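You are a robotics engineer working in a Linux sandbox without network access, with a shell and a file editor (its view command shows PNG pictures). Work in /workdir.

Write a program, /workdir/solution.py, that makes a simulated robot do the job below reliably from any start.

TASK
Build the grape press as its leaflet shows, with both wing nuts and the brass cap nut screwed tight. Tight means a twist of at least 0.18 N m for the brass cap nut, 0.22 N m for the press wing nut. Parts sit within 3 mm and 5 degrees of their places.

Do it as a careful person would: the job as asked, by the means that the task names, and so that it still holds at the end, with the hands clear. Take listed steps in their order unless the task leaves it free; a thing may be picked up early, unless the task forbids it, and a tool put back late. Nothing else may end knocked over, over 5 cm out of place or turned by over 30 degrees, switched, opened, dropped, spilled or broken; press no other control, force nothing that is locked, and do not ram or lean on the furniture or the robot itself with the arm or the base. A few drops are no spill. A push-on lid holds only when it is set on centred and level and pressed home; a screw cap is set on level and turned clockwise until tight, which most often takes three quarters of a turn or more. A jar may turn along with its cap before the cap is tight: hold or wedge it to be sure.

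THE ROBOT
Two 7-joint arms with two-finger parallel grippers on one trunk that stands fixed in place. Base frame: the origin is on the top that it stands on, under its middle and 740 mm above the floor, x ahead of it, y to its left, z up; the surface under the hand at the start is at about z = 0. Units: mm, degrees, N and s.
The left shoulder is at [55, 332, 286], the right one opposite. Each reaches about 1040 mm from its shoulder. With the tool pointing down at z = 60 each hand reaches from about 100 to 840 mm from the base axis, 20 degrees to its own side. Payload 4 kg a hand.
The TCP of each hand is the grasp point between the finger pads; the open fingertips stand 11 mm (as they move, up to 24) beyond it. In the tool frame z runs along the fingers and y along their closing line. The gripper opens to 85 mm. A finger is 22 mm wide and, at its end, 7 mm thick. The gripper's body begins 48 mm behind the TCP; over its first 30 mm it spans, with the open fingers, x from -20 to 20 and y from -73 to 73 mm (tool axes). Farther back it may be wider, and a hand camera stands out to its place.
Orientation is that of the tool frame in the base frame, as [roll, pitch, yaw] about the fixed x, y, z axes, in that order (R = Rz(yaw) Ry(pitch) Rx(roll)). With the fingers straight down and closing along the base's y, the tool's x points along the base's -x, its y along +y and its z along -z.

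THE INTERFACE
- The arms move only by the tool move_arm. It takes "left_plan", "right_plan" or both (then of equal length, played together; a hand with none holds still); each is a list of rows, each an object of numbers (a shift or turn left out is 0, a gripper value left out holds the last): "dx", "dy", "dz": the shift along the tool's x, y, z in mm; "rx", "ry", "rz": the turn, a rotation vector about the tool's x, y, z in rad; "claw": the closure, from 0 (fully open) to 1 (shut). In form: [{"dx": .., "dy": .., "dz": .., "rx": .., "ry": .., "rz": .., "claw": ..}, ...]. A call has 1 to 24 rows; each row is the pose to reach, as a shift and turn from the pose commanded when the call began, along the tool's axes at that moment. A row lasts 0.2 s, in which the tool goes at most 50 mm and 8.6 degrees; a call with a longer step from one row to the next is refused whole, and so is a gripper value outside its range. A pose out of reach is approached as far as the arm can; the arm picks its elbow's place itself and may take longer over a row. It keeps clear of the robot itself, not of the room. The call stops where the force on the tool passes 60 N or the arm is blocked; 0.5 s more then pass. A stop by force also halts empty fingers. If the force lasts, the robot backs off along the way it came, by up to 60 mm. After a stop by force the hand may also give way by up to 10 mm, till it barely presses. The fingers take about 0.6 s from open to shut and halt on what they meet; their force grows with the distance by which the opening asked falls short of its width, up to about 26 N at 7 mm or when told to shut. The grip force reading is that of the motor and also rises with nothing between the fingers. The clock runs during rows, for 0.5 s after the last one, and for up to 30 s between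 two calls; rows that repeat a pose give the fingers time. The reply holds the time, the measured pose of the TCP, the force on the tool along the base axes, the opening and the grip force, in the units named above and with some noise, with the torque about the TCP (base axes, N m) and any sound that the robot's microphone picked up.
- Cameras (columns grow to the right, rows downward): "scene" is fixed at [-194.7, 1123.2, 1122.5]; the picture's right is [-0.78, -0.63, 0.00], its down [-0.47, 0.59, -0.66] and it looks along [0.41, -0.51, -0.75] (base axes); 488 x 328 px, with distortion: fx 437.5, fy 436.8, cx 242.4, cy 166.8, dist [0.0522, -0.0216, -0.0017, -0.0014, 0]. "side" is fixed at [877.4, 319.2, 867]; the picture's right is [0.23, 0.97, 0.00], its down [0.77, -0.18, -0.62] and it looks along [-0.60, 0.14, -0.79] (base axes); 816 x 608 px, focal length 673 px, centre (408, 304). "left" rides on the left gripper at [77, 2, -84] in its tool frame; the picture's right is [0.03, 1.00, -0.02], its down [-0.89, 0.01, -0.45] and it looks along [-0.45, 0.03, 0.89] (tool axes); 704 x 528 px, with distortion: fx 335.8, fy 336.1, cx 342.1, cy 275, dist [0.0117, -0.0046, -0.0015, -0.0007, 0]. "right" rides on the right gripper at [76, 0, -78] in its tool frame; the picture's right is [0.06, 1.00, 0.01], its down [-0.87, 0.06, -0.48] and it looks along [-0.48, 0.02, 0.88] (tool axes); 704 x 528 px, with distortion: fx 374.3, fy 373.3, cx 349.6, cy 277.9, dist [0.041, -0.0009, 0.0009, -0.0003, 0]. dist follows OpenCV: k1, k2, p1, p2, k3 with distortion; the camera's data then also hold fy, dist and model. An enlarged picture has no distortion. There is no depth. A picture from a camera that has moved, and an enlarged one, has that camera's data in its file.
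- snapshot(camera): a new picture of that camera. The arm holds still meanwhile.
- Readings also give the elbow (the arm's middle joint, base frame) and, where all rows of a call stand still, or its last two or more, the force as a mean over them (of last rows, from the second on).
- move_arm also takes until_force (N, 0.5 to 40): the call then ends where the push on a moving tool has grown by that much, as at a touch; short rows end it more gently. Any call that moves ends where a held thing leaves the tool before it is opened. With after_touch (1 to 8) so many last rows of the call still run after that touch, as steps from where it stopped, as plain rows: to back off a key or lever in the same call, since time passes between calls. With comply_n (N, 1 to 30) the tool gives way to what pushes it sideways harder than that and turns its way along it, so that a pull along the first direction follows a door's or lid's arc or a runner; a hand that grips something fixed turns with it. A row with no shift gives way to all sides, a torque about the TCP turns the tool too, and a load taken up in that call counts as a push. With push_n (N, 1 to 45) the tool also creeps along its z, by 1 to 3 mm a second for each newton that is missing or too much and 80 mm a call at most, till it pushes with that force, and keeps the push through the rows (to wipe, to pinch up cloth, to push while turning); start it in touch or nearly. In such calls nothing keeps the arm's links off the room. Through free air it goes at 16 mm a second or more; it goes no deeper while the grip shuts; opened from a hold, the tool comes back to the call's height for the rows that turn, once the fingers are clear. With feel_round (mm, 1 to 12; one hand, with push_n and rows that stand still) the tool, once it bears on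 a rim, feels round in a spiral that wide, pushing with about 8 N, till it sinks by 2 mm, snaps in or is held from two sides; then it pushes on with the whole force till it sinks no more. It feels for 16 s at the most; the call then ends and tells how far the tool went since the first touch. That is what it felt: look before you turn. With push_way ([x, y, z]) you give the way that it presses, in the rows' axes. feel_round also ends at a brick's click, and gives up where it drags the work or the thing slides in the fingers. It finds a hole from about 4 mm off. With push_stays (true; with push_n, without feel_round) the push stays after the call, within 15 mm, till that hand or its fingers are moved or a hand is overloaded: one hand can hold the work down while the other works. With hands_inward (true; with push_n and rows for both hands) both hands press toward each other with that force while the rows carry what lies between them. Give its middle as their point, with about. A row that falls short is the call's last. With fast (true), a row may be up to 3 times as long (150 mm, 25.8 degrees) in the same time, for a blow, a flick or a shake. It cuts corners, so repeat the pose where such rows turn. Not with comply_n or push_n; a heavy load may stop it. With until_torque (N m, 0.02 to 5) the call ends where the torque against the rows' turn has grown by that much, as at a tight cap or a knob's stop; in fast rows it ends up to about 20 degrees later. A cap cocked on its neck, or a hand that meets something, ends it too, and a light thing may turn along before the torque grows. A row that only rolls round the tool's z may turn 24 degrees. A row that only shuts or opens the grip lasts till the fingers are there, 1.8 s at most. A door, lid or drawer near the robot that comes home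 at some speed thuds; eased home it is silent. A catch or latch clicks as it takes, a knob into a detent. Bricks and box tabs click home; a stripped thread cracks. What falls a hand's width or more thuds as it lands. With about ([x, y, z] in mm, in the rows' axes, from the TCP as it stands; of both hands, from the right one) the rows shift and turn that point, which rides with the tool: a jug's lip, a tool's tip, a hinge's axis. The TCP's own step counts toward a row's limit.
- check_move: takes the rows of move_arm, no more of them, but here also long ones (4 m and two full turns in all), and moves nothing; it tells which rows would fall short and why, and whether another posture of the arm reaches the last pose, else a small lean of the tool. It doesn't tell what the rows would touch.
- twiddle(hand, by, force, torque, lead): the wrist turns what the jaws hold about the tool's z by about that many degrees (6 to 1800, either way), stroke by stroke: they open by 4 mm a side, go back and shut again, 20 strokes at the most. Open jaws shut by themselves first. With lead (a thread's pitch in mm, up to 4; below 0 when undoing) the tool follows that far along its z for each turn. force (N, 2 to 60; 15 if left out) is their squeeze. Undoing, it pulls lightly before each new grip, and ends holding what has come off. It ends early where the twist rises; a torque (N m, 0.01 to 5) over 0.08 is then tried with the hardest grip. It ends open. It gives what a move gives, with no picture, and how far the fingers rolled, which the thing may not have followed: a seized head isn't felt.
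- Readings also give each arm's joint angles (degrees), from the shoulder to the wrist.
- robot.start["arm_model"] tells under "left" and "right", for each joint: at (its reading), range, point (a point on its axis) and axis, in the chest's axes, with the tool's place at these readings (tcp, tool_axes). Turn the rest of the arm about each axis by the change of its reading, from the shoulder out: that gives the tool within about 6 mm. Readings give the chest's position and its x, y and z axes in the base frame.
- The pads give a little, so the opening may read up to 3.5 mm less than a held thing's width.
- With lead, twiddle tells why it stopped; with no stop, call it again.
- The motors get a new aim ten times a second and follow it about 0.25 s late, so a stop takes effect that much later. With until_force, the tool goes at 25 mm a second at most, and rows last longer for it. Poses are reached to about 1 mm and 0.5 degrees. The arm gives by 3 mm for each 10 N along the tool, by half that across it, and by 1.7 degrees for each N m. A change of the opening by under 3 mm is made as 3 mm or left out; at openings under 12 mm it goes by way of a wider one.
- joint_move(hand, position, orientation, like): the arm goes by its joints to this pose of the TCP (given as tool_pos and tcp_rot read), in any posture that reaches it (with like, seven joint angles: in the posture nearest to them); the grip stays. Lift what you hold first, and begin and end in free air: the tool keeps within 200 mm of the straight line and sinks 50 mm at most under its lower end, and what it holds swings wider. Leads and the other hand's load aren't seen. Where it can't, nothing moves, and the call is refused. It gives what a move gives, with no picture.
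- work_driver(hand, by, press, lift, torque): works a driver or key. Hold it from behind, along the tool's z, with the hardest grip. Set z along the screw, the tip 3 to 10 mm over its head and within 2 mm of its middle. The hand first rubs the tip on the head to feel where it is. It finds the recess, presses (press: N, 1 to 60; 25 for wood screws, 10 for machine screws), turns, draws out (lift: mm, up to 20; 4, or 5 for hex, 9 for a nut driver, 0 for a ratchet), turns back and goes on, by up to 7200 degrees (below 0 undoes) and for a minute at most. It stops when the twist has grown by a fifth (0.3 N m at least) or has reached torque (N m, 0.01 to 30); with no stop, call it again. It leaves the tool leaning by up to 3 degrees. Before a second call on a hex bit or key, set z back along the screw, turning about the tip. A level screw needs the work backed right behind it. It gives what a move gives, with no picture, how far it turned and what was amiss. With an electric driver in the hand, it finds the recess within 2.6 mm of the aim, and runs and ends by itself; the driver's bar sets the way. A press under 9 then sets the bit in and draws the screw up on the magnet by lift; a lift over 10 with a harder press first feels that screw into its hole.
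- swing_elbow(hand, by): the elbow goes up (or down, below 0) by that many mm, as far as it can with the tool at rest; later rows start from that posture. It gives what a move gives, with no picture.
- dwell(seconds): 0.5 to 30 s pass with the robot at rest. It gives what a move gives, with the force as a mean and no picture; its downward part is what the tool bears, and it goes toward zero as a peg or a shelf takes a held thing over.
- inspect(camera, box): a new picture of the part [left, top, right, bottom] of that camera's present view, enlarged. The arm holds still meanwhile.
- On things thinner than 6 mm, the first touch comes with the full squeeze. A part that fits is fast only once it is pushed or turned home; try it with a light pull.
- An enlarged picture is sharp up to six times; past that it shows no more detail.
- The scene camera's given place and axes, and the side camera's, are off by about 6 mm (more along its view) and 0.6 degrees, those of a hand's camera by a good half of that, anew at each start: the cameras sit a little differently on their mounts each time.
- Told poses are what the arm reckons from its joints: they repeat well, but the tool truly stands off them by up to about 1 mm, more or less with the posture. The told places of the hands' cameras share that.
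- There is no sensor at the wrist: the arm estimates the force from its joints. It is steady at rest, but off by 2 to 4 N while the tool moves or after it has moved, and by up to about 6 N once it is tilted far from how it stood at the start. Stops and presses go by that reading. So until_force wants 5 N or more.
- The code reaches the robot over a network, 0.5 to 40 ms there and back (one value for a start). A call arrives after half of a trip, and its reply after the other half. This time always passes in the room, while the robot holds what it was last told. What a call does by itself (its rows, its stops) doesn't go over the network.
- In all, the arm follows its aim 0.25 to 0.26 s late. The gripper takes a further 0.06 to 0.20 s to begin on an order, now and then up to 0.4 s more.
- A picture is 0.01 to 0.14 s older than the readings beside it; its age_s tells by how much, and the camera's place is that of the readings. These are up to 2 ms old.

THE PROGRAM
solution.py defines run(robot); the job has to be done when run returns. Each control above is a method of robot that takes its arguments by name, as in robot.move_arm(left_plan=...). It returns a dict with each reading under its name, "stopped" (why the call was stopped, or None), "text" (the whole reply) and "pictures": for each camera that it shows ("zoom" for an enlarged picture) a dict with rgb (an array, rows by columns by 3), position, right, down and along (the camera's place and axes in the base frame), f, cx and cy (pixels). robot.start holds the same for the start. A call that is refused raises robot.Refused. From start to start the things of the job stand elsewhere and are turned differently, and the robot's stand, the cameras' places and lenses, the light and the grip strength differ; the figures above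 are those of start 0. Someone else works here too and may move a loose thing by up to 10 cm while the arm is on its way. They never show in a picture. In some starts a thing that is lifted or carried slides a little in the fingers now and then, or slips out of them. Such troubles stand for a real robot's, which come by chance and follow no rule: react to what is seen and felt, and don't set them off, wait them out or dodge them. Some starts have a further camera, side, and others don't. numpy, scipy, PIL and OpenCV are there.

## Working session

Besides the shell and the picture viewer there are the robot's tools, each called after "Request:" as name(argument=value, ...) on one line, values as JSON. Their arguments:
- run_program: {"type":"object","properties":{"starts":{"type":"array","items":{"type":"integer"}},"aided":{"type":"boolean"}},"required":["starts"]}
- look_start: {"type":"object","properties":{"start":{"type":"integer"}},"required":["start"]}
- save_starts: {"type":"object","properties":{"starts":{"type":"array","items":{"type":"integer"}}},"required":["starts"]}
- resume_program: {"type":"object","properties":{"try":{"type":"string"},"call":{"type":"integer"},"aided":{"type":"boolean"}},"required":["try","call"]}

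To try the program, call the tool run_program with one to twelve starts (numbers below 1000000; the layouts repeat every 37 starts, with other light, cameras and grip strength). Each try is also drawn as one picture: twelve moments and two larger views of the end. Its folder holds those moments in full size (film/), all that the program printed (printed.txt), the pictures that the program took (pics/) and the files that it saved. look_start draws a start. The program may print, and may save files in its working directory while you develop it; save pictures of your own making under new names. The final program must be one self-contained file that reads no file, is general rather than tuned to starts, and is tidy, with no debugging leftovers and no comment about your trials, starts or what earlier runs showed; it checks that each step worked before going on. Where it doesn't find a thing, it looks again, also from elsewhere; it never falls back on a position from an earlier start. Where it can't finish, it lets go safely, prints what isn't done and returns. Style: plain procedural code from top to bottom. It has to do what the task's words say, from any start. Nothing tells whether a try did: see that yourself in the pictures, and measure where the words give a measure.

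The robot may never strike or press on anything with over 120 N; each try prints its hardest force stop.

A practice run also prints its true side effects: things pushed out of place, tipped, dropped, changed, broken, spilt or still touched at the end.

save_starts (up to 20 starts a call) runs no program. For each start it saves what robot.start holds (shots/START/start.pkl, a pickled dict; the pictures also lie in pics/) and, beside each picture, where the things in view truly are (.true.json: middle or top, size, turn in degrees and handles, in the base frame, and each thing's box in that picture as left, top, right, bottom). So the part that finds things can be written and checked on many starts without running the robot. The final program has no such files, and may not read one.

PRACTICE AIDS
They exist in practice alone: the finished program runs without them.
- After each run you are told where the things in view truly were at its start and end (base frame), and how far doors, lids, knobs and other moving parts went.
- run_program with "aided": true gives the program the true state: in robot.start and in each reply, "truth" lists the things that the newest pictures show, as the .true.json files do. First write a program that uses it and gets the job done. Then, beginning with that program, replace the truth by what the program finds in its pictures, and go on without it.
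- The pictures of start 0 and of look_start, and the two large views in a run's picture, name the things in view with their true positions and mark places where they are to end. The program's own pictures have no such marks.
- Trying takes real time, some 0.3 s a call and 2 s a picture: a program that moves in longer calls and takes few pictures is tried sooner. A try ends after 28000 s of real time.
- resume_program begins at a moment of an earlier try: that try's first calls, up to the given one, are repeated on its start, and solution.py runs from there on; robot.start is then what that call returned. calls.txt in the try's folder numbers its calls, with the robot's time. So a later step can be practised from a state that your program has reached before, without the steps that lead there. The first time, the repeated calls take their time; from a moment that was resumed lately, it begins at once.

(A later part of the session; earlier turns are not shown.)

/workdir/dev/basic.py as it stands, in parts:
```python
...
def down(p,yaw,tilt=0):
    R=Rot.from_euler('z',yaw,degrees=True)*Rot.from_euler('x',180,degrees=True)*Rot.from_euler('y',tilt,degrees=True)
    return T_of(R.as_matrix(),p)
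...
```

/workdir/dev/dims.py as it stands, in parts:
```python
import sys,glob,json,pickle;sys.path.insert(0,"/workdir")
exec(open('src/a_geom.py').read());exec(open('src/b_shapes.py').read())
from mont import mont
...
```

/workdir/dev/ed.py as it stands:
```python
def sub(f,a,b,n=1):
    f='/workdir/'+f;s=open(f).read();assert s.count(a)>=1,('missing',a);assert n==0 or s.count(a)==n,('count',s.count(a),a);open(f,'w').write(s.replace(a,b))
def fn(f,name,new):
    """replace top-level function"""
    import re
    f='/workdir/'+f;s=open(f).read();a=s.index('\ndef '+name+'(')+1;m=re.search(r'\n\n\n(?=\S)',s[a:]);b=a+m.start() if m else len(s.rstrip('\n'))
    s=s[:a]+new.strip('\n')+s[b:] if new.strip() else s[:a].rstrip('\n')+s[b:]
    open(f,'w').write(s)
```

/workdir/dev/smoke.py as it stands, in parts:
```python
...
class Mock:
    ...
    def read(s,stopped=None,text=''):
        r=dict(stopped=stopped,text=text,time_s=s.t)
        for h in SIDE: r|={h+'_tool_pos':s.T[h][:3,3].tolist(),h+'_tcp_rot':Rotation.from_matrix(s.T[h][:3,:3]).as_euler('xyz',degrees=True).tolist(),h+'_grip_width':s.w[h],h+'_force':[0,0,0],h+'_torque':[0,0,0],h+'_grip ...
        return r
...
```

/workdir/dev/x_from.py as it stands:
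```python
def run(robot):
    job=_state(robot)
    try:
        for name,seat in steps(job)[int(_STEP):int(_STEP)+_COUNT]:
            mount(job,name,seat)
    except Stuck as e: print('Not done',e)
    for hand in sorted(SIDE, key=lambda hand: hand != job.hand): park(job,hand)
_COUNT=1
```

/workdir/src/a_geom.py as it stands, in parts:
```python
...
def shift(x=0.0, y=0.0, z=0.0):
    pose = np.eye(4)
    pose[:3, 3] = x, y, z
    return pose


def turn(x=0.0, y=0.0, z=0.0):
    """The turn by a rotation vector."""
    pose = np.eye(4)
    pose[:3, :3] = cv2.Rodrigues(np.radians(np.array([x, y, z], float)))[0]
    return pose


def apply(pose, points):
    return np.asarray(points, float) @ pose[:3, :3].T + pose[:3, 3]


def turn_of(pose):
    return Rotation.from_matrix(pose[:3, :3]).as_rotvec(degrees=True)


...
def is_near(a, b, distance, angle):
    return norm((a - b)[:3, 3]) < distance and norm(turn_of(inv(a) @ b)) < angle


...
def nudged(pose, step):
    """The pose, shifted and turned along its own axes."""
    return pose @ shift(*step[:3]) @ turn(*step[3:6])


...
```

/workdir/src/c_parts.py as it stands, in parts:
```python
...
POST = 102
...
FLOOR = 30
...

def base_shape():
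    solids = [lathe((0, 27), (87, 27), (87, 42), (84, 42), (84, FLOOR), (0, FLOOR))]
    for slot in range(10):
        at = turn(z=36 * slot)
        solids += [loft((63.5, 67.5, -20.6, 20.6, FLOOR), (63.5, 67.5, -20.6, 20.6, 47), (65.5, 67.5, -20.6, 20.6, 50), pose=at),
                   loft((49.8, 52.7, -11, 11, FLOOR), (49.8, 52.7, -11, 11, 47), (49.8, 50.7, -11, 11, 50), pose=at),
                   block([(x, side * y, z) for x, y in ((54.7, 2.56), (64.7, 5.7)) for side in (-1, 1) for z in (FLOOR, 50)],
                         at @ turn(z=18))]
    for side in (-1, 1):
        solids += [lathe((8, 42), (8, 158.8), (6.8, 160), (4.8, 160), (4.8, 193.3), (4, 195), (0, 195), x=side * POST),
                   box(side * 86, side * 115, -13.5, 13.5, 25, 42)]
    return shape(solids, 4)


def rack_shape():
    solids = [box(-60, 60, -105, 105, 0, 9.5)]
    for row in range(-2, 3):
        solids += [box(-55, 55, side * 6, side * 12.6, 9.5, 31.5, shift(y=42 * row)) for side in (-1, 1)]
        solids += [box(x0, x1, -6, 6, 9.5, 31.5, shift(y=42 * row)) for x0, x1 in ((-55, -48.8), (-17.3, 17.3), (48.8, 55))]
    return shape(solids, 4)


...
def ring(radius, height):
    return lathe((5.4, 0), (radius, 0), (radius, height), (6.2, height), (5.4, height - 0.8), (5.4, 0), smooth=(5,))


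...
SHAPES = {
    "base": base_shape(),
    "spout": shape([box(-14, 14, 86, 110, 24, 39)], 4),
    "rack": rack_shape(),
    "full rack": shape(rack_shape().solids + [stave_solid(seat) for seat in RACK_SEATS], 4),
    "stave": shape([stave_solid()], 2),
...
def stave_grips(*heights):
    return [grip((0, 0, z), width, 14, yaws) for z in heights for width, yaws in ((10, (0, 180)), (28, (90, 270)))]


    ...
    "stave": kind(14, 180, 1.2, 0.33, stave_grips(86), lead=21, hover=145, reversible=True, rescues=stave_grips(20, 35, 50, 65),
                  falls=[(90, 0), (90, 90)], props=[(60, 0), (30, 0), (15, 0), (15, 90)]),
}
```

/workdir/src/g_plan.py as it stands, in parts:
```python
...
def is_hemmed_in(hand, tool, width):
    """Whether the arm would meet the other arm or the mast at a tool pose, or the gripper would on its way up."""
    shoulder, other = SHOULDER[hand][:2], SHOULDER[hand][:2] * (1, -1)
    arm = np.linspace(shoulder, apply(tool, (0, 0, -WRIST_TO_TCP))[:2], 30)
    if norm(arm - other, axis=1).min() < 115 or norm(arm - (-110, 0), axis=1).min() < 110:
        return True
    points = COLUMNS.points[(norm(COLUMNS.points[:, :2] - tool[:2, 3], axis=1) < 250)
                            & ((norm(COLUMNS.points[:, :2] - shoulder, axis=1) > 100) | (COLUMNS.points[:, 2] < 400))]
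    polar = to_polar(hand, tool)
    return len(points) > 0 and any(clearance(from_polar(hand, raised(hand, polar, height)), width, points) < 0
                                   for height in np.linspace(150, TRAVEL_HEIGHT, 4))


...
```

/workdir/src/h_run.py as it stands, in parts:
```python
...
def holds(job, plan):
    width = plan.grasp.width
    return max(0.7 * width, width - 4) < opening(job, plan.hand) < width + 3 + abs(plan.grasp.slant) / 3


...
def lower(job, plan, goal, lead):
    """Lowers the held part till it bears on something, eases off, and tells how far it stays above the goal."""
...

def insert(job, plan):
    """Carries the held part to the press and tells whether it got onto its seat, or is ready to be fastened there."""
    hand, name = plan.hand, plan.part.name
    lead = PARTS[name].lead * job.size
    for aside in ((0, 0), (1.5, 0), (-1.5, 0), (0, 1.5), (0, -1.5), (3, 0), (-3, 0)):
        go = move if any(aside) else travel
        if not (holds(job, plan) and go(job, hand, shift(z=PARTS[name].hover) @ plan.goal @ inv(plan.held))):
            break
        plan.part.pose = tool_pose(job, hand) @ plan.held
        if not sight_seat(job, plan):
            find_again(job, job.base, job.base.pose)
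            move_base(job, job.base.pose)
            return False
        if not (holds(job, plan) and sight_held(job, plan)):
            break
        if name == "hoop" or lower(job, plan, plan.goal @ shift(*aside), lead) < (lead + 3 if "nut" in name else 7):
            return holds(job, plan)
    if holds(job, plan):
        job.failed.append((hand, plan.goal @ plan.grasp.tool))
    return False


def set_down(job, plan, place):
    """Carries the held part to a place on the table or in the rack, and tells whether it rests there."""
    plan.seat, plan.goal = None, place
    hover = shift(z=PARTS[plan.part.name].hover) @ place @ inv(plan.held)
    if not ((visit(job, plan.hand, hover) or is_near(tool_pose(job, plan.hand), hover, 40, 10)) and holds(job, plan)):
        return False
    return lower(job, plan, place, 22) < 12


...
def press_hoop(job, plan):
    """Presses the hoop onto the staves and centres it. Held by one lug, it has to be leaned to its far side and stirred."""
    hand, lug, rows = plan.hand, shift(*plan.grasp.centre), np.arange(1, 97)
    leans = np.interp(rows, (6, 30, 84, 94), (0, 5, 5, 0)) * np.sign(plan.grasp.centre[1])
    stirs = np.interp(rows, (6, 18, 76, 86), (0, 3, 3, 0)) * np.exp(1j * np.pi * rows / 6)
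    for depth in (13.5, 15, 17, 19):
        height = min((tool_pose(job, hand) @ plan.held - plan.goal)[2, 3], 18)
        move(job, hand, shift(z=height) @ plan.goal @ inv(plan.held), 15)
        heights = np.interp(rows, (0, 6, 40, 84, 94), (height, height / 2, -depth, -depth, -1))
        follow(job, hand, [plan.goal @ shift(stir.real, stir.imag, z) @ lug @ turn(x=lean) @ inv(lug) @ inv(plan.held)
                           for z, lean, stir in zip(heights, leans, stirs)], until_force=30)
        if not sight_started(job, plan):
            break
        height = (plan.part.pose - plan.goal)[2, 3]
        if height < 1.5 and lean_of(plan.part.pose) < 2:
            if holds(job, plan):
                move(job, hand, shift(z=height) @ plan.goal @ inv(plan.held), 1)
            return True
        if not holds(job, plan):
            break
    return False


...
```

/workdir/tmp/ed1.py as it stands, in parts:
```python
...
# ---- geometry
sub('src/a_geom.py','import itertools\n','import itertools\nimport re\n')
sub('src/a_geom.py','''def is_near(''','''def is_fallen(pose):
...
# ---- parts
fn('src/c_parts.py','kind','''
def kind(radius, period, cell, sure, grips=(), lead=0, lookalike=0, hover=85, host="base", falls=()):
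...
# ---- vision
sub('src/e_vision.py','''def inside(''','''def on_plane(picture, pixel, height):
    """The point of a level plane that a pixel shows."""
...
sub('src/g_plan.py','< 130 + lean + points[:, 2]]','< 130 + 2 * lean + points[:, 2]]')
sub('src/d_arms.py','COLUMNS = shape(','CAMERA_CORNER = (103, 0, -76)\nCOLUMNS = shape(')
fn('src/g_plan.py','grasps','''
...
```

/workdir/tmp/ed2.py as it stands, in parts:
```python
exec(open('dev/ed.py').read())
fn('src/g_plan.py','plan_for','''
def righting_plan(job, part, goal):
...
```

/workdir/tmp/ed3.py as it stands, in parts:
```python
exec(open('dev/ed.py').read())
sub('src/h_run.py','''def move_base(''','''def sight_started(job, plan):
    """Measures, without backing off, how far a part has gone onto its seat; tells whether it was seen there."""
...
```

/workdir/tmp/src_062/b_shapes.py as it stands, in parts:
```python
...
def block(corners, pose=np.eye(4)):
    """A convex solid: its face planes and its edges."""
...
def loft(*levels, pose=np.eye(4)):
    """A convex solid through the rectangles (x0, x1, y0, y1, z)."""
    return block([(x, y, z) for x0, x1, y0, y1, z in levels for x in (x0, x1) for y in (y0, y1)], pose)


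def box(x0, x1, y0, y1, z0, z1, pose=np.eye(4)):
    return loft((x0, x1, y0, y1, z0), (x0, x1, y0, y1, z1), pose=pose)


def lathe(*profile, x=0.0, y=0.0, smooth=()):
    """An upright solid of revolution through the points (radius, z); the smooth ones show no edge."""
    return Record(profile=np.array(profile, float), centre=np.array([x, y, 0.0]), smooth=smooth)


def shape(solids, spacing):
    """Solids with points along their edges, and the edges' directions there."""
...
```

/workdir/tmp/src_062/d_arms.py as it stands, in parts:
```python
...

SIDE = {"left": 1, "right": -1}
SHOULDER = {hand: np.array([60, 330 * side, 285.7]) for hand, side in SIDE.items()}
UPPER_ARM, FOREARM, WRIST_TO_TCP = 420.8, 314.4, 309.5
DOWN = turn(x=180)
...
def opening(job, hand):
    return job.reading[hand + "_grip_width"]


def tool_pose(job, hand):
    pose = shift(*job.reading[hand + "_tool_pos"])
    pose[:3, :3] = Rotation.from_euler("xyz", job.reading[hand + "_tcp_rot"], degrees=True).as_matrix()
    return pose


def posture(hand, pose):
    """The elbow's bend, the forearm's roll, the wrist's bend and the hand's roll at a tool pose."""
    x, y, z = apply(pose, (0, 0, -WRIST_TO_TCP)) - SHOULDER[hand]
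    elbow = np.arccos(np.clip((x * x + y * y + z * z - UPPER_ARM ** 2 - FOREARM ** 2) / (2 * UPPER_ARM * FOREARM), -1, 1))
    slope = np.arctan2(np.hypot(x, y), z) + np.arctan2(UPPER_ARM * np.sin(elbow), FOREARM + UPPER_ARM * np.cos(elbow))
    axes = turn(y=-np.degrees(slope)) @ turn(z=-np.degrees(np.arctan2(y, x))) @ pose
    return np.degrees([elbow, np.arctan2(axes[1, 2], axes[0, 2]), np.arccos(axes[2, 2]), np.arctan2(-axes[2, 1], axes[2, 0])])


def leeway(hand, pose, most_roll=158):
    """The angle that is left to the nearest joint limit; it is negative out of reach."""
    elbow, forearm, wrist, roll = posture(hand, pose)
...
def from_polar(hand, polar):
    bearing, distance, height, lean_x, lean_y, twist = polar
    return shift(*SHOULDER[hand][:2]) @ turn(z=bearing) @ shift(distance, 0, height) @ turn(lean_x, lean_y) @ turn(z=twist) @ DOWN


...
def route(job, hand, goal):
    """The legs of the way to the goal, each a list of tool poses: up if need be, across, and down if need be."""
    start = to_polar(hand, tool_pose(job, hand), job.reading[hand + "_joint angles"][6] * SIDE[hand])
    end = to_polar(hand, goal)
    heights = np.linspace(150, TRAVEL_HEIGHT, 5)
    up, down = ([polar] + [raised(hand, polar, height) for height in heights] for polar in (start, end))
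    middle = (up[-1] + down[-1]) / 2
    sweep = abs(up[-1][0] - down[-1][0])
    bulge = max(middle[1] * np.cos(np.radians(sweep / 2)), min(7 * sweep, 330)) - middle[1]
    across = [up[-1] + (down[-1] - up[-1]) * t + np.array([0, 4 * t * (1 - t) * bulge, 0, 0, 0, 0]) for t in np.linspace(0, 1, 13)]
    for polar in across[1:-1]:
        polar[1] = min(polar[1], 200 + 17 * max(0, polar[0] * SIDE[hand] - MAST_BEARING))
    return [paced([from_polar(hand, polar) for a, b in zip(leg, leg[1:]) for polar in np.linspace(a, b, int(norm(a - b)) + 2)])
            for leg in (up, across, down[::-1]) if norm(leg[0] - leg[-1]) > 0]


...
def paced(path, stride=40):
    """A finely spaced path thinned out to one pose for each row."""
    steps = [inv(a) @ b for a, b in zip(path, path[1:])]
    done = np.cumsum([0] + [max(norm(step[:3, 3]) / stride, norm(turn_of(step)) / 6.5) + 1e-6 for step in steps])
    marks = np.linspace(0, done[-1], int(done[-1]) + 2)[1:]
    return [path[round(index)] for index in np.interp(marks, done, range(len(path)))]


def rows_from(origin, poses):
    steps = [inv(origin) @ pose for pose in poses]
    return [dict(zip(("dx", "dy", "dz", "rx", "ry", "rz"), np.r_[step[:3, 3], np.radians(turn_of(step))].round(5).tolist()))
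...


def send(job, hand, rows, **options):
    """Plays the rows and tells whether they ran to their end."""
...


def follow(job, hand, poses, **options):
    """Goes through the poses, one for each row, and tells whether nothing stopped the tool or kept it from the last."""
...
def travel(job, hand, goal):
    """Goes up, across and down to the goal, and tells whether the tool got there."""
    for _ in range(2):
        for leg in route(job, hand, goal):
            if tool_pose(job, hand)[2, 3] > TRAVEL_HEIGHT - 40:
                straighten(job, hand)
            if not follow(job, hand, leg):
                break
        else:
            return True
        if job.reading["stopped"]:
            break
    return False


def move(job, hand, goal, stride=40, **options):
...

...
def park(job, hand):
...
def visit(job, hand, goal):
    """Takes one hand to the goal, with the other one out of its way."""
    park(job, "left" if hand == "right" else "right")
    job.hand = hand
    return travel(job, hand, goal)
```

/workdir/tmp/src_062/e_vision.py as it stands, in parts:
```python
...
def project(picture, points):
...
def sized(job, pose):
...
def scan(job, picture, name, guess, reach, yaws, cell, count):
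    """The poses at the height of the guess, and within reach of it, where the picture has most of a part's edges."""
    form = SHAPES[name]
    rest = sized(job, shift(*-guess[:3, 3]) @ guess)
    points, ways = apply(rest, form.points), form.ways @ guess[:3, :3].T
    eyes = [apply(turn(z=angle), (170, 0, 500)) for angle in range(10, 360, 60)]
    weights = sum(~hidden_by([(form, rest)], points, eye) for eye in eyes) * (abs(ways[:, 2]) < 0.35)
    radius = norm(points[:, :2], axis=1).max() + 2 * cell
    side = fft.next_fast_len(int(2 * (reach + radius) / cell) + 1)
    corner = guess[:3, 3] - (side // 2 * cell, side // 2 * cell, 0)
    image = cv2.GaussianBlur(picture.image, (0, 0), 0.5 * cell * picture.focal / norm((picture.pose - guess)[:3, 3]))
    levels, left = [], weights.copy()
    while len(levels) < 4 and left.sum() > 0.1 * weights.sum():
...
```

```bash
cd /workdir && cat > tmp/e.py <<'EOF'
exec(open('dev/ed.py').read())
sub('src/d_arms.py','''    for _ in range(2):
        for leg in route(job, hand, goal):
''','''    for attempt in range(3):
        if attempt and "other arm" in job.reading["text"]:
            away = tool_pose(job, hand)[:2, 3] - SHOULDER[OTHER[hand]][:2]
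            move(job, hand, shift(*40 * away / norm(away)) @ tool_pose(job, hand), 15, until_force=15)
        for leg in route(job, hand, goal):
''')
sub('src/d_arms.py','''SIDE = {"left": 1, "right": -1}
''','''SIDE = {"left": 1, "right": -1}
OTHER = {"left": "right", "right": "left"}
''')
sub('src/d_arms.py','park(job, "left" if hand == "right" else "right")','park(job, OTHER[hand])')
sub('src/g_plan.py','SHOULDER[hand][:2], SHOULDER[hand][:2] * (1, -1)','SHOULDER[hand][:2], SHOULDER[OTHER[hand]][:2]')
sub('src/h_run.py','''def insert(job, plan):''','''def circling(rows, radii, period):
    """Level shifts that go round a point, one for each row."""
    return [turn(z=360 * row / period) @ shift(radius) @ turn(z=-360 * row / period) for row, radius in zip(rows, radii)]


def stir(job, hand):
    """Circles under a light push, so that a nut that has come down on the end of its screw drops on."""
    here, rows = tool_pose(job, hand), np.arange(1, 25)
    follow(job, hand, [aside @ here for aside in circling(rows, np.interp(rows, (0, 4, 18, 23), (0, 1.5, 1.5, 0)), 10)], push_n=4)


def insert(job, plan):''')
sub('src/h_run.py','''        if name == "hoop" or lower(job, plan, plan.goal @ shift(*aside), lead) < (lead + 3 if "nut" in name else 7):
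            return holds(job, plan)
''','''        short = 0 if name == "hoop" else lower(job, plan, plan.goal @ shift(*aside), lead)
        if short < (lead + 3 if "nut" in name else 7):
            if short > lead - 0.5:
                stir(job, hand)
            return holds(job, plan)
''')
sub('src/h_run.py','''    stirs = np.interp(rows, (6, 18, 76, 86), (0, 3, 3, 0)) * np.exp(1j * np.pi * rows / 6)
''','''    asides = circling(rows, np.interp(rows, (6, 18, 76, 86), (0, 3, 3, 0)), 12)
''')
sub('src/h_run.py','''[plan.goal @ shift(stir.real, stir.imag, z) @ lug @ turn(x=lean) @ inv(lug) @ inv(plan.held)
                           for z, lean, stir in zip(heights, leans, stirs)]''','''[plan.goal @ aside @ shift(z=z) @ lug @ turn(x=lean) @ inv(lug) @ inv(plan.held)
                           for z, lean, aside in zip(heights, leans, asides)]''')
sub('src/h_run.py','''    if not ((visit(job, plan.hand, hover) or is_near(tool_pose(job, plan.hand), hover, 40, 10)) and holds(job, plan)):
        return False
    return lower(job, plan, place, 22) < 12
''','''    if not visit(job, plan.hand, hover) and holds(job, plan) and is_near(tool_pose(job, plan.hand), hover, 200, 60):
        move(job, plan.hand, hover, 15, until_force=15)
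    return holds(job, plan) and is_near(tool_pose(job, plan.hand), hover, 40, 10) and lower(job, plan, place, 22) < 12
''')
EOF
python3 tmp/e.py; python3 dev/mkres.py 064_start142 18 dev/x_from.py; sed -n '/^#18 /,$p' runs/064_start142/printed.txt | cut -c1-220 | head -8
```

```text
1848 solution.py
resume at call 816
#18 call 816 cap nut
[t1612 w2072 p200] TAKE cap nut (60.7 -216.0 -4.8 y-0.0 l0.0) left cost 11.0 w 24 tilt 10 (60.2 -215.4 22.0 y130.0 l10.0) -> (464.8 -27.6 22.3 y-120.0 l10.0)
   straighten left (166.2 661.3 403.0 y72.2 l0.4) [ 53  -6 122  86   5  91  -2] [-67   4   6  85   0  91   1] None 6.5s
   guide p200 0.40 sh 1.00 [-1.6 -2.   1. ] [-0.   0.1  0. ]
   sight p200 True 0.75 sh 1.00 [-1.4 -0.1 -0.4] [ 0. -0. -0.]
   guide p201 0.63 sh 1.00 [-0.  -0.1 -0.7] [ 0. -0.  0.]
   took t1652.4 True w -0.4 29.8 [0.0, -2.0, 2.8]
   !send c832 t1656.1 left 10   row 5 (row 5: the arm would meet the other arm; short by 6.0 mm and 0.0 degrees) (114.0 -215.7 217.0 y135.5 l6.9) [ 58  45 -57  77  44  75 108]
```

Request:
resume_program(try="064_start142", call=816)

```text
start 142: the program ran to its end; ended at 1969 s after 96 calls; force stops 0; side effects: none; picture: runs/066_start142/film.png
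truly, at the start (base frame, mm): grape press base middle [240.0, -62.0, 86.0], turned 1.0 degrees; strainer disc middle [223.0, -322.0, 6.0], turned 4.0 degrees; oak stave middle [518.0, 281.0, 51.0], turned 19.0 degrees; oak stave middle [531.0, 244.0, 51.0], turned 19.0 degrees; oak stave middle [544.0, 206.0, 51.0], turned 19.0 degrees; oak stave middle [556.0, 168.0, 51.0], turned 19.0 degrees; oak stave middle [569.0, 131.0, 51.0], turned 19.0 degrees; oak stave middle [459.0, 261.0, 51.0], turned 19.0 degrees; oak stave middle [472.0, 224.0, 51.0], turned 19.0 degrees; oak stave middle [485.0, 186.0, 51.0], turned 19.0 degrees; oak stave middle [497.0, 149.0, 51.0], turned -161.0 degrees; oak stave middle [510.0, 111.0, 51.0], turned -163.0 degrees; basket hoop middle [399.0, -327.0, 10.0], turned 64.0 degrees; press crossbar middle [196.0, 127.0, 42.0], turned 5.0 degrees; spindle handle middle [453.0, -5.0, 1.0], turned -141.0 degrees; thick washer middle [511.0, -171.0, -2.0], turned 10.0 degrees
truly, at the end (base frame, mm): grape press base middle [240.0, -62.0, 86.0], turned 1.0 degrees; strainer disc middle [240.0, -52.0, 34.0], turned -152.0 degrees; oak stave middle [258.0, -103.0, 70.0], turned 19.0 degrees; oak stave middle [283.0, -18.0, 70.0], turned -53.0 degrees; oak stave middle [284.0, -83.0, 70.0], turned 55.0 degrees; oak stave middle [256.0, 1.0, 70.0], turned -17.0 degrees; oak stave middle [196.0, -85.0, 70.0], turned -53.0 degrees; oak stave middle [185.0, -53.0, 70.0], turned 91.0 degrees; oak stave middle [224.0, -104.0, 70.0], turned -17.0 degrees; oak stave middle [294.0, -50.0, 70.0], turned 91.0 degrees; oak stave middle [195.0, -20.0, 70.0], turned -126.0 degrees; oak stave middle [222.0, 0.0, 70.0], turned -161.0 degrees; basket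 hoop middle [240.0, -52.0, 120.0], turned 1.0 degrees; press crossbar middle [240.0, -52.0, 150.0], turned -179.0 degrees; spindle handle middle [240.0, -51.0, 184.0], turned 1.0 degrees; thick washer middle [336.0, -50.0, 164.0], turned -28.0 degrees
```

```bash
cd /workdir && cut -c1-200 runs/066_start142/printed.txt | grep -v " tw t"
```

```text
#0 call 0 cap nut
[t1613 w1505 p0] TAKE cap nut (60.7 -216.0 -4.8 y-0.0 l0.0) left cost 11.0 w 24 tilt 10 (60.2 -215.4 22.0 y130.0 l10.0) -> (464.8 -27.6 22.3 y-120.0 l10.0)
   straighten left (164.8 661.5 403.4 y72.4 l0.3) [ 53  -6 122  86   5  91  -2] [-72   4   2  84   0  91   1] None 7.1s
   guide p0 0.39 sh 1.00 [-1.6 -2.   1. ] [-0.   0.1  0. ]
   sight p0 True 0.75 sh 1.00 [-1.3 -0.1 -0.5] [ 0. -0. -0.]
   guide p1 0.65 sh 1.00 [-0.1 -0.5 -0.5] [ 0.  0. -2.]
   took t1651.8 True w -0.4 29.2 [-0.4, -0.4, 1.4]
   !send c15 t1654.9 left 10   row 5 (row 5: the arm would meet the other arm; short by 6.0 mm and 0.0 degrees) (114.6 -215.7 216.6 y135.7 l7.0) [ 57  46 -61  77  47  77 106]
   short -0.8 [0.5 0.6]
   guide p2 0.40 sh 1.00 [-1.4 -1.6  2. ] [0. 0. 0.]
   sight p2 True 0.79 sh 1.00 [ 0.  -0.2 -0.5] [-0. -0.  0.]
[t1673 w1544 p3] TAKE cap nut (465.7 -26.2 -5.9 y110.0 l0.2) left cost 0.2 w 24 tilt 0 (465.8 -26.2 20.1 y-100.0 l0.2) -> (240.3 -52.0 216.8 y61.2 l0.1)
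   guide p3 0.46 sh 1.00 [-1.4 -0.7  1.8] [0. 0. 0.]
   sight p3 True 0.82 sh 1.00 [ 0.1 -0.1 -0.2] [-0. -0.  0.]
   guide p4 0.75 sh 1.00 [ 0.3  0.1 -0.2] [-0. -0.  2.]
   took t1687.1 True w -0.1 30.0 [0.8, -0.6, 1.7]
   base p5 0.46 sh 0.53 [ 0.8 -0.4  0.1] [ 0. -0. -0.]
   held p7 0.56 sh 0.85 [-0.2  0.1 -2.2] [-0.   0.4  0. ] w -0.4
   !send c46 t1704.5 left 6 until_force row 6: touch (239.3 -51.9 223.6 y61.5 l0.5) 
   short 4.6 [-0.2 -0.1]
   tight True None
   sight p9 True 0.81 sh 0.95 [-0.1  0.3 -0.1] [0.3 0.1 0. ]
   straighten left (238.8 -51.5 359.6 y140.1 l0.2) [ 23  28 -69  78  26  91 131] [ 62  15  -4  79   1  86 154] None 3.6s
[t1969 w2042 p10] END
                                                                                                                                                                                                        
```

```bash
cd /workdir; awk 'length>120 {print FILENAME":"FNR": "$0}' src/*.py | sed 's/^src\///' | wc -l; awk 'length>120 {print FILENAME":"FNR": "$0}' src/[a-e]*.py | sed 's/^src\/\(.\)_[a-z]*.py/\1/'; which black ruff flake8 pyflakes yapf autopep8
```

```text
74
a:75:     """Six steps along a pose's own axes, which shift and turn it by these sizes along the level axes nearest to them."""
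b:41:                 for a in np.linspace(0, 2 * np.pi, max(int(2 * np.pi * radius / spacing), min(int(5 * radius), 24)), False):
c:14:         solids += [loft((63.5, 67.5, -20.6, 20.6, FLOOR), (63.5, 67.5, -20.6, 20.6, 47), (65.5, 67.5, -20.6, 20.6, 50), pose=at),
c:16:                    block([(x, side * y, z) for x, y in ((54.7, 2.56), (64.7, 5.7)) for side in (-1, 1) for z in (FLOOR, 50)],
c:28:         solids += [box(x0, x1, -6, 6, 9.5, 31.5, shift(y=42 * row)) for x0, x1 in ((-55, -48.8), (-17.3, 17.3), (48.8, 55))]
c:33:     return loft((-11.5, 11.5, -2.5, 2.5, 0), (-14, 14, -5, 5, 4.2), (-14, 14, -5, 5, 95.8), (-11.5, 11.5, -2.5, 2.5, 100), pose=pose)
c:42:     return shape([lathe((0, 0), (47, 0), (47, 4.5), (8, 14), (8, 41), (18, 41), (18, 65), (17, 66), (8, 66), (8, 78), (0, 78)),
c:63:     return shape([ring(11, 11)] + [block([(side * x, y, z) for x, z in wing for y in (-1.9, 1.9)]) for side in (-1, 1)], 1.5)
c:73:     "strainer": shape([lathe((45, 0), (47.1, 2), (47.1, 3), (46.1, 4), (6.9, 4), (6.9, 22.9), (5.8, 24), (0, 24), smooth=(0,))], 3),
c:79:     "cap nut": shape([lathe((0, 0.1), (3.9, 0), (13, 0), (13, 13), (10.4, 15.7), (5.9, 18.1), (1, 19), (0, 19), smooth=(4, 5))], 1.5),
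c:118:     "cap nut": kind(13, 0, 1.2, 0.4, [grip((0, 0, 8), 26, 5.5, ANY_YAW)], lead=9, host="crossbar", falls=[(90, 0), (180, 0)]),
c:119:     "stave": kind(14, 180, 1.2, 0.33, stave_grips(86), lead=21, hover=145, reversible=True, rescues=stave_grips(20, 35, 50, 65),
d:49:     elbow = np.arccos(np.clip((x * x + y * y + z * z - UPPER_ARM ** 2 - FOREARM ** 2) / (2 * UPPER_ARM * FOREARM), -1, 1))
d:52:     return np.degrees([elbow, np.arctan2(axes[1, 2], axes[0, 2]), np.arccos(axes[2, 2]), np.arctan2(-axes[2, 1], axes[2, 0])])
d:73:     return shift(*SHOULDER[hand][:2]) @ turn(z=bearing) @ shift(distance, 0, height) @ turn(lean_x, lean_y) @ turn(z=twist) @ DOWN
d:87:     while polar[1] > 400 and (np.array([-1, 0, 1, 0]) * posture(hand, from_polar(hand, polar)) > [-16, 0, 113, 0]).any():
d:101:     across = [up[-1] + (down[-1] - up[-1]) * t + np.array([0, 4 * t * (1 - t) * bulge, 0, 0, 0, 0]) for t in np.linspace(0, 1, 13)]
d:104:     return [paced([from_polar(hand, polar) for a, b in zip(leg, leg[1:]) for polar in np.linspace(a, b, int(norm(a - b)) + 2)])
d:123:     return [dict(zip(("dx", "dy", "dz", "rx", "ry", "rz"), np.r_[step[:3, 3], np.radians(turn_of(step))].round(5).tolist()))
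d:138:     if not all(send(job, hand, rows_from(origins[first], poses[first:first + 24]), **options) for first in range(0, len(poses), 24)):
e:84:     peaks = [(row, column) for row, column in zip(rows, columns) if max(abs(row - side // 2), abs(column - side // 2)) * cell <= reach]
e:85:     return [shift(*corner + (column * cell, row * cell, 0)) @ turn(z=best_yaw[row, column]) @ shift(*-guess[:3, 3]) @ guess
e:115:     samples = sum(cv2.remap(picture.edges, np.float32(spots + along * tangents), None, cv2.INTER_LINEAR) for along in (-2, 0, 2)) / 3
e:141:     slopes = [((project(view.picture, apply(sized(job, nudged(pose, step)), view.points)) - pixels) * normals).sum(1) * 100
e:209:     return Record(tool=tool, pose=tool @ job.cameras[hand].mount, focal=shot["f"], centre=np.array([shot["cx"], shot["cy"]]),
e:210:                   image=image, edges=np.dstack([field.real, field.imag, abs(field)]), grain=4 * np.median(abs(field)) + 2e-5,which: no black in (/usr/local/sbin:/usr/local/bin:/usr/sbin:/usr/bin:/sbin:/bin)
which: no ruff in (/usr/local/sbin:/usr/local/bin:/usr/sbin:/usr/bin:/sbin:/bin)
which: no flake8 in (/usr/local/sbin:/usr/local/bin:/usr/sbin:/usr/bin:/sbin:/bin)
which: no pyflakes in (/usr/local/sbin:/usr/local/bin:/usr/sbin:/usr/bin:/sbin:/bin)
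which: no yapf in (/usr/local/sbin:/usr/local/bin:/usr/sbin:/usr/bin:/sbin:/bin)
which: no autopep8 in (/usr/local/sbin:/usr/local/bin:/usr/sbin:/usr/bin:/sbin:/bin)
```

```bash
cd /workdir && cp -r src tmp/src_066 && cat > tmp/e.py <<'EOF'
exec(open('dev/ed.py').read())
A,B,C,D,E='src/a_geom.py','src/b_shapes.py','src/c_parts.py','src/d_arms.py','src/e_vision.py'
sub(A,'''Six steps along a pose's own axes, which shift and turn it by these sizes along the level axes nearest to them.''',
 '''Six steps along a pose's own axes, which shift and turn it by these sizes along the nearest level axes.''')
sub(B,'''                for a in np.linspace(0, 2 * np.pi, max(int(2 * np.pi * radius / spacing), min(int(5 * radius), 24)), False):
''','''                count = max(int(2 * np.pi * radius / spacing), min(int(5 * radius), 24))
                for a in np.linspace(0, 2 * np.pi, count, endpoint=False):
''')
fn(C,'base_shape','''
def base_shape():
    solids = [lathe((0, 27), (87, 27), (87, 42), (84, 42), (84, FLOOR), (0, FLOOR))]
    outer_wall = (63.5, 67.5, -20.6, 20.6, FLOOR), (63.5, 67.5, -20.6, 20.6, 47), (65.5, 67.5, -20.6, 20.6, 50)
    inner_wall = (49.8, 52.7, -11, 11, FLOOR), (49.8, 52.7, -11, 11, 47), (49.8, 50.7, -11, 11, 50)
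    divider = [(x, side * y, z) for x, y in ((54.7, 2.56), (64.7, 5.7)) for side in (-1, 1) for z in (FLOOR, 50)]
    for slot in range(10):
        at = turn(z=36 * slot)
        solids += [loft(*outer_wall, pose=at), loft(*inner_wall, pose=at), block(divider, at @ turn(z=18))]
    for side in (-1, 1):
        solids += [lathe((8, 42), (8, 158.8), (6.8, 160), (4.8, 160), (4.8, 193.3), (4, 195), (0, 195), x=side * POST),
                   box(side * 86, side * 115, -13.5, 13.5, 25, 42)]
    return shape(solids, 4)
''')
sub(C,'''        solids += [box(-55, 55, side * 6, side * 12.6, 9.5, 31.5, shift(y=42 * row)) for side in (-1, 1)]
        solids += [box(x0, x1, -6, 6, 9.5, 31.5, shift(y=42 * row)) for''','''        at = shift(y=42 * row)
        solids += [box(-55, 55, side * 6, side * 12.6, 9.5, 31.5, at) for side in (-1, 1)]
        solids += [box(x0, x1, -6, 6, 9.5, 31.5, at) for''')
sub(C,'''    return loft((-11.5, 11.5, -2.5, 2.5, 0), (-14, 14, -5, 5, 4.2), (-14, 14, -5, 5, 95.8), (-11.5, 11.5, -2.5, 2.5, 100), pose=pose)
''','''    end, body = (-11.5, 11.5, -2.5, 2.5), (-14, 14, -5, 5)
    return loft((*end, 0), (*body, 4.2), (*body, 95.8), (*end, 100), pose=pose)


def strainer_shape():
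    profile = (45, 0), (47.1, 2), (47.1, 3), (46.1, 4), (6.9, 4), (6.9, 22.9), (5.8, 24), (0, 24)
    return shape([lathe(*profile, smooth=(0,))], 3)
''')
sub(C,'''    return shape([lathe((0, 0), (47, 0), (47, 4.5), (8, 14), (8, 41), (18, 41), (18, 65), (17, 66), (8, 66), (8, 78), (0, 78)),
''','''    profile = (0, 0), (47, 0), (47, 4.5), (8, 14), (8, 41), (18, 41), (18, 65), (17, 66), (8, 66), (8, 78), (0, 78)
    return shape([lathe(*profile),
''')
sub(C,'''    return shape([ring(11, 11)] + [block([(side * x, y, z) for x, z in wing for y in (-1.9, 1.9)]) for side in (-1, 1)], 1.5)
''','''    wings = [block([(side * x, y, z) for x, z in wing for y in (-1.9, 1.9)]) for side in (-1, 1)]
    return shape([ring(11, 11), *wings], 1.5)


def cap_nut_shape():
    profile = (0, 0.1), (3.9, 0), (13, 0), (13, 13), (10.4, 15.7), (5.9, 18.1), (1, 19), (0, 19)
    return shape([lathe(*profile, smooth=(4, 5))], 1.5)
''')
sub(C,'shape([lathe((45, 0), (47.1, 2), (47.1, 3), (46.1, 4), (6.9, 4), (6.9, 22.9), (5.8, 24), (0, 24), smooth=(0,))], 3),','strainer_shape(),')
sub(C,'shape([lathe((0, 0.1), (3.9, 0), (13, 0), (13, 13), (10.4, 15.7), (5.9, 18.1), (1, 19), (0, 19), smooth=(4, 5))], 1.5),','cap_nut_shape(),')
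sub(C,'host="crossbar", falls=[(90, 0), (180, 0)]),','host="crossbar",\n                    falls=[(90, 0), (180, 0)]),')
sub(C,''' rescues=stave_grips(20, 35, 50, 65),
                  falls=[(90, 0), (90, 90)], props=[(60, 0), (30, 0), (15, 0), (15, 90)]),''',''' falls=[(90, 0), (90, 90)],
                  props=[(60, 0), (30, 0), (15, 0), (15, 90)], rescues=stave_grips(20, 35, 50, 65)),''')
fn(D,'posture','''
def posture(hand, pose):
    """The elbow's bend, the forearm's roll, the wrist's bend and the hand's roll at a tool pose."""
    x, y, z = apply(pose, (0, 0, -WRIST_TO_TCP)) - SHOULDER[hand]
    cosine = (x * x + y * y + z * z - UPPER_ARM ** 2 - FOREARM ** 2) / (2 * UPPER_ARM * FOREARM)
    elbow = np.arccos(np.clip(cosine, -1, 1))
    slope = np.arctan2(np.hypot(x, y), z) + np.arctan2(UPPER_ARM * np.sin(elbow), FOREARM + UPPER_ARM * np.cos(elbow))
    axes = turn(y=-np.degrees(slope)) @ turn(z=-np.degrees(np.arctan2(y, x))) @ pose
    forearm, wrist = np.arctan2(axes[1, 2], axes[0, 2]), np.arccos(axes[2, 2])
    return np.degrees([elbow, forearm, wrist, np.arctan2(-axes[2, 1], axes[2, 0])])
''')
sub(D,'''    return shift(*SHOULDER[hand][:2]) @ turn(z=bearing) @ shift(distance, 0, height) @ turn(lean_x, lean_y) @ turn(z=twist) @ DOWN
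''','''    place = shift(*SHOULDER[hand][:2]) @ turn(z=bearing) @ shift(distance, 0, height)
    return place @ turn(lean_x, lean_y) @ turn(z=twist) @ DOWN


def is_overstretched(hand, pose):
    elbow, _, wrist, _ = posture(hand, pose)
    return elbow < 16 or wrist > 113
''')
sub(D,'(np.array([-1, 0, 1, 0]) * posture(hand, from_polar(hand, polar)) > [-16, 0, 113, 0]).any()','is_overstretched(hand, from_polar(hand, polar))')
sub(D,'''    across = [up[-1] + (down[-1] - up[-1]) * t + np.array([0, 4 * t * (1 - t) * bulge, 0, 0, 0, 0]) for t in np.linspace(0, 1, 13)]
''','''    across = [up[-1] + (down[-1] - up[-1]) * t + np.array([0, 4 * t * (1 - t) * bulge, 0, 0, 0, 0])
              for t in np.linspace(0, 1, 13)]
''')
sub(D,'''    return [paced([from_polar(hand, polar) for a, b in zip(leg, leg[1:]) for polar in np.linspace(a, b, int(norm(a - b)) + 2)])
            for leg in (up, across, down[::-1]) if norm(leg[0] - leg[-1]) > 0]
''','''    return [paced(curve(hand, leg)) for leg in (up, across, down[::-1]) if norm(leg[0] - leg[-1]) > 0]


def curve(hand, polars):
    pieces = [np.linspace(a, b, int(norm(a - b)) + 2) for a, b in zip(polars, polars[1:])]
    return [from_polar(hand, polar) for polar in np.vstack(pieces)]
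''')
sub(D,'''    sweep = abs(up[-1][0] - down[-1][0])
    bulge = max(middle[1] * np.cos(np.radians(sweep / 2)), min(7 * sweep, 330)) - middle[1]''','''    arc = abs(up[-1][0] - down[-1][0])
    bulge = max(middle[1] * np.cos(np.radians(arc / 2)), min(7 * arc, 330)) - middle[1]''')
sub(D,'''    return [dict(zip(("dx", "dy", "dz", "rx", "ry", "rz"), np.r_[step[:3, 3], np.radians(turn_of(step))].round(5).tolist()))
            for step in steps]
''','''    rows = [np.r_[step[:3, 3], np.radians(turn_of(step))].round(5).tolist() for step in steps]
    return [dict(zip(("dx", "dy", "dz", "rx", "ry", "rz"), row)) for row in rows]
''')
sub(D,'''    if not all(send(job, hand, rows_from(origins[first], poses[first:first + 24]), **options) for first in range(0, len(poses), 24)):
        return False
''','''    for first in range(0, len(poses), 24):
        if not send(job, hand, rows_from(origins[first], poses[first:first + 24]), **options):
            return False
''')
sub(E,'''    peaks = [(row, column) for row, column in zip(rows, columns) if max(abs(row - side // 2), abs(column - side // 2)) * cell <= reach]
    return [shift(*corner + (column * cell, row * cell, 0)) @ turn(z=best_yaw[row, column]) @ shift(*-guess[:3, 3]) @ guess
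''','''    peaks = [peak for peak in zip(rows, columns) if abs(np.array(peak) - side // 2).max() * cell <= reach]
    return [shift(*corner + (column * cell, row * cell, 0)) @ turn(z=best_yaw[row, column]) @ axes
''')
sub(E,'''    form = SHAPES[name]
    rest = sized(job, shift(*-guess[:3, 3]) @ guess)
''','''    form, axes = SHAPES[name], shift(*-guess[:3, 3]) @ guess
    rest = sized(job, axes)
''')
sub(E,'''cv2.INTER_LINEAR) for along in (-2, 0, 2)) / 3''','''cv2.INTER_LINEAR)
                  for along in (-2, 0, 2)) / 3''')
sub(E,'''    slopes = [((project(view.picture, apply(sized(job, nudged(pose, step)), view.points)) - pixels) * normals).sum(1) * 100
              for step in np.eye(6) / 100]
    return normals, lengths, np.transpose(slopes),''','''    moved = [project(view.picture, apply(sized(job, nudged(pose, step)), view.points)) for step in np.eye(6) / 100]
    slopes = ((moved - pixels) * normals).sum(2).T * 100
    return normals, lengths, slopes,''')
sub(E,'''    return Record(tool=tool, pose=tool @ job.cameras[hand].mount, focal=shot["f"], centre=np.array([shot["cx"], shot["cy"]]),
                  image=image, edges=np.dstack([field.real, field.imag, abs(field)]), grain=4 * np.median(abs(field)) + 2e-5,
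                  frame=frame, fingers=(fingers(round(opening(job, hand))), tool))''','''    return Record(tool=tool, pose=tool @ job.cameras[hand].mount, frame=frame, image=image,
                  focal=shot["f"], centre=np.array([shot["cx"], shot["cy"]]),
                  edges=np.dstack([field.real, field.imag, abs(field)]), grain=4 * np.median(abs(field)) + 2e-5,
                  fingers=(fingers(round(opening(job, hand))), tool))''')
EOF
python3 tmp/e.py; awk 'length>120 {print FILENAME":"FNR": "$0}' src/*.py | sed 's/^src\/\(.\)_[a-z]*.py/\1/'
```

```text
f:8: LOOSE_PARTS = {"full rack": 1, "crossbar": 1, "hoop": 1, "strainer": 1, "handle": 1, "wing nut": 2, "washer": 2, "cap nut": 1}
f:36:     return resting(job, name, np.r_[middle_of(job, name, pose)[:2], job.base.pose[2, 3]], pose @ turn(*swing(up, pose[2, :3])))
f:52:     """A stave's pose, and those that it takes when it tips against either wall of its pocket and by these angles along it."""
f:62:     return all(norm(point[:2] - SHOULDER[hand][:2]) > 190 and (point[0] > 200 or point[1] * SIDE[hand] > 450 and point[0] > -100)
f:68:     return np.array([centre + (x, y, 0) for x in steps for y in steps if np.hypot(x, y) <= radius and centre[0] + x > -110])
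f:116:         chosen.append(max(options, key=lambda option: min(norm(option.traits - other.traits) for other in chosen) / option.effort))
f:138:     """Finds the base's pose, the kit's size and the cameras' mounts that best explain the sightings; tells the misfit."""
f:145:         errors = [inv(tool) @ base @ inv(shift(*seen[:3, 3] * (stretch - 1)) @ seen) @ inv(mounts[hand]) for hand, tool, seen in sightings]
f:169:             best = best_of(locate(job, picture, "base", shift(z=z) @ job.base.pose, 41, 3, (15, 15, 15, 1, 1, 3), 2)[0] for z in heights)
f:181:     pale, covered = plan_view(picture, cv2.medianBlur(picture.image @ np.float32([-1, 0, 2]), 5), corner, MAP_CELL, counts)
f:220:     found = locate(job, picture, name, aim_of(picture, job.base.pose[2, 3]), 330, 180, ON_TABLE, 6 if part.radius < 65 else 2)
f:221:     return [sighting for sighting in found if sighting.score > part.sure and sighting.share > (0.95 if part.radius < 65 else 0.6)]
f:237:                 if count and not is_taken(job, sighting.pose, job.things) and apart(sighting.pose, job.base.pose) < radius + 60:
f:285:         for a, b in zip(*[project(picture, apply(sized(job, thing.pose), view.points + along * view.ways)) for along in (-2, 2)]):
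f:305:     yaws, tumbles = np.arange(0, 360, 700 / norm(np.ptp(SHAPES[name].points, axis=0))), [*PARTS[name].falls, *PARTS[name].props]
f:324:     """The fit of a part that lies on the table or, where that matches much better, on something at one of these heights.
f:333:         sighting.score = sum(single.score * single.share for single in singles) / max(sum(single.share for single in singles), 1.5)
f:346:         near = [poses for poses in places if norm(middle_of(job, name, poses[0]) - middle_of(job, name, sighting.pose)) < 20]
f:355:     """Looks for a part at these places, then in ever wider circles. Enlarged pictures have to bear out what is found."""
f:364:                 pose = upended(job, name, best.pose) if PARTS[name].reversible and lean_of(best.pose) > 90 else best.pose
g:28:     return min((local @ solid.planes[:, :3].T + solid.planes[:, 3]).max(1).min(initial=20) for solid in fingers(width).solids + WRIST_SOLIDS)
g:60:     failures = sum(4 + 8 * (other == hand and is_near(pose, tool, 30, 25)) for other, pose in job.failed if norm((pose - tool)[:3, 3]) < 20)
g:76:     return Record(before=frame @ turn(x=-slant) @ reach, tool=frame @ reach, tilt=tilt, slant=slant, centre=frame[:3, 3],
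g:100:                 grasp = grasp_at(job, place, frame, tilt, centre[2] - level, play, slant, risk + abs(slant) / 10 + lever / 2)
g:108:     for centre in apply(sized(job, pose), np.unique([place.centre for place in PARTS[name].grips + PARTS[name].rescues], axis=0)):
g:139:         taking = (cost_at(hand, source @ grasp.before, grasp.open, 40 * (ways is not presses)) + 0.3 * (hand != job.hand) + grasp.risk
g:143:                 cost = taking + max(cost_at(hand, goal @ turn(z=-angle) @ grasp.tool, grasp.open, PARTS[part.name].hover)
g:167:     shoulders = [min(SHOULDER.values(), key=lambda shoulder: norm(shoulder[:2] - pose[:2, 3])) for pose in (part.pose, goal)]
g:189:         if tree.query(np.linspace(own + 4 * pull / norm(pull), own + pull, 30))[0].min() < 2.5 or own[:, 2].min() > job.base.pose[2, 3] + 5:
g:194:     return cheapest(dearer(best_plan(job, part, part.pose, [shift(*pull) @ part.pose], ways=presses), cost(pull)) for pull in pulls[:5])
g:198:     """How to stand a fallen part up again, or else to lay it where that can be done. A squat part tips the last bit by itself."""
g:212:     relay = best_plan(job, part, part.pose, [place for place in places(part.pose)[:90] if righting(place).cost < 45], ways=rescues)
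g:228:                     best = cheapest([best, dearer(best_plan(job, part, part.pose, likenesses(part.name, place)), onward)])
g:235:         return min([apart(part.pose, other.pose) for other in parts if other is not part] + [apart(part.pose, job.base.pose) - 90, 35])
g:246:     """How to bring a loose part to a seat, or a step nearer to it. A fallen part comes first, unless it is hard to get at."""
g:259:             return best_plan(job, part, part.pose, [end for end in goals if "nut" in name or is_near(end, part.pose, 16, 95)], seat)
h:24:     spread = np.array(ON_SEAT if seated else ON_TABLE if level else IN_RACK) * (1, 1, 1, 1, 1, facts.period > 0 or fallen)
h:38:     """Sinks a little and measures how the part sits in the fingers; it may have slid along the pads and swung between them.
h:110:             follow(job, hand, [start] * 5 + paced(line(start, end), 6), push_n=9, push_way=(-start[2, :3]).tolist(), until_force=20)
h:134:                 plan.source, plan.held = best.pose, shift(*pinched - apply(inv(grasp.tool), grasp.centre)) @ inv(grasp.tool)
h:148:     if not follow(job, hand, paced(line(here, above), 15) + paced(line(above, shift(z=lead + 5) @ tool), 15), until_force=15):
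h:158:     return [turn(z=360 * row / period) @ shift(radius) @ turn(z=-360 * row / period) for row, radius in zip(rows, radii)]
h:164:     follow(job, hand, [aside @ here for aside in circling(rows, np.interp(rows, (0, 4, 18, 23), (0, 1.5, 1.5, 0)), 10)], push_n=4)
h:202:     """Lifts the held part and tells whether it got onto the press; else it is set down on its way there, or put back."""
h:215:     """Opens the fingers and backs off; tells whether the part was left upright at its goal or its source, and notes its pose."""
h:228:     """Presses the hoop onto the staves and centres it. Held by one lug, it has to be leaned to its far side and stirred."""
h:265:         best = best_of(fit(job, [picture], "wing nut", unslipped @ turn(z=lag), (2, 2, 2, 1, 1, 8), 1.5) for lag in range(-24, 57, 8))
h:359:         return abs(min(apart(placed_on(job, job.base.pose, seat), shift(*shoulder)) for shoulder in SHOULDER.values()) - 480)
```

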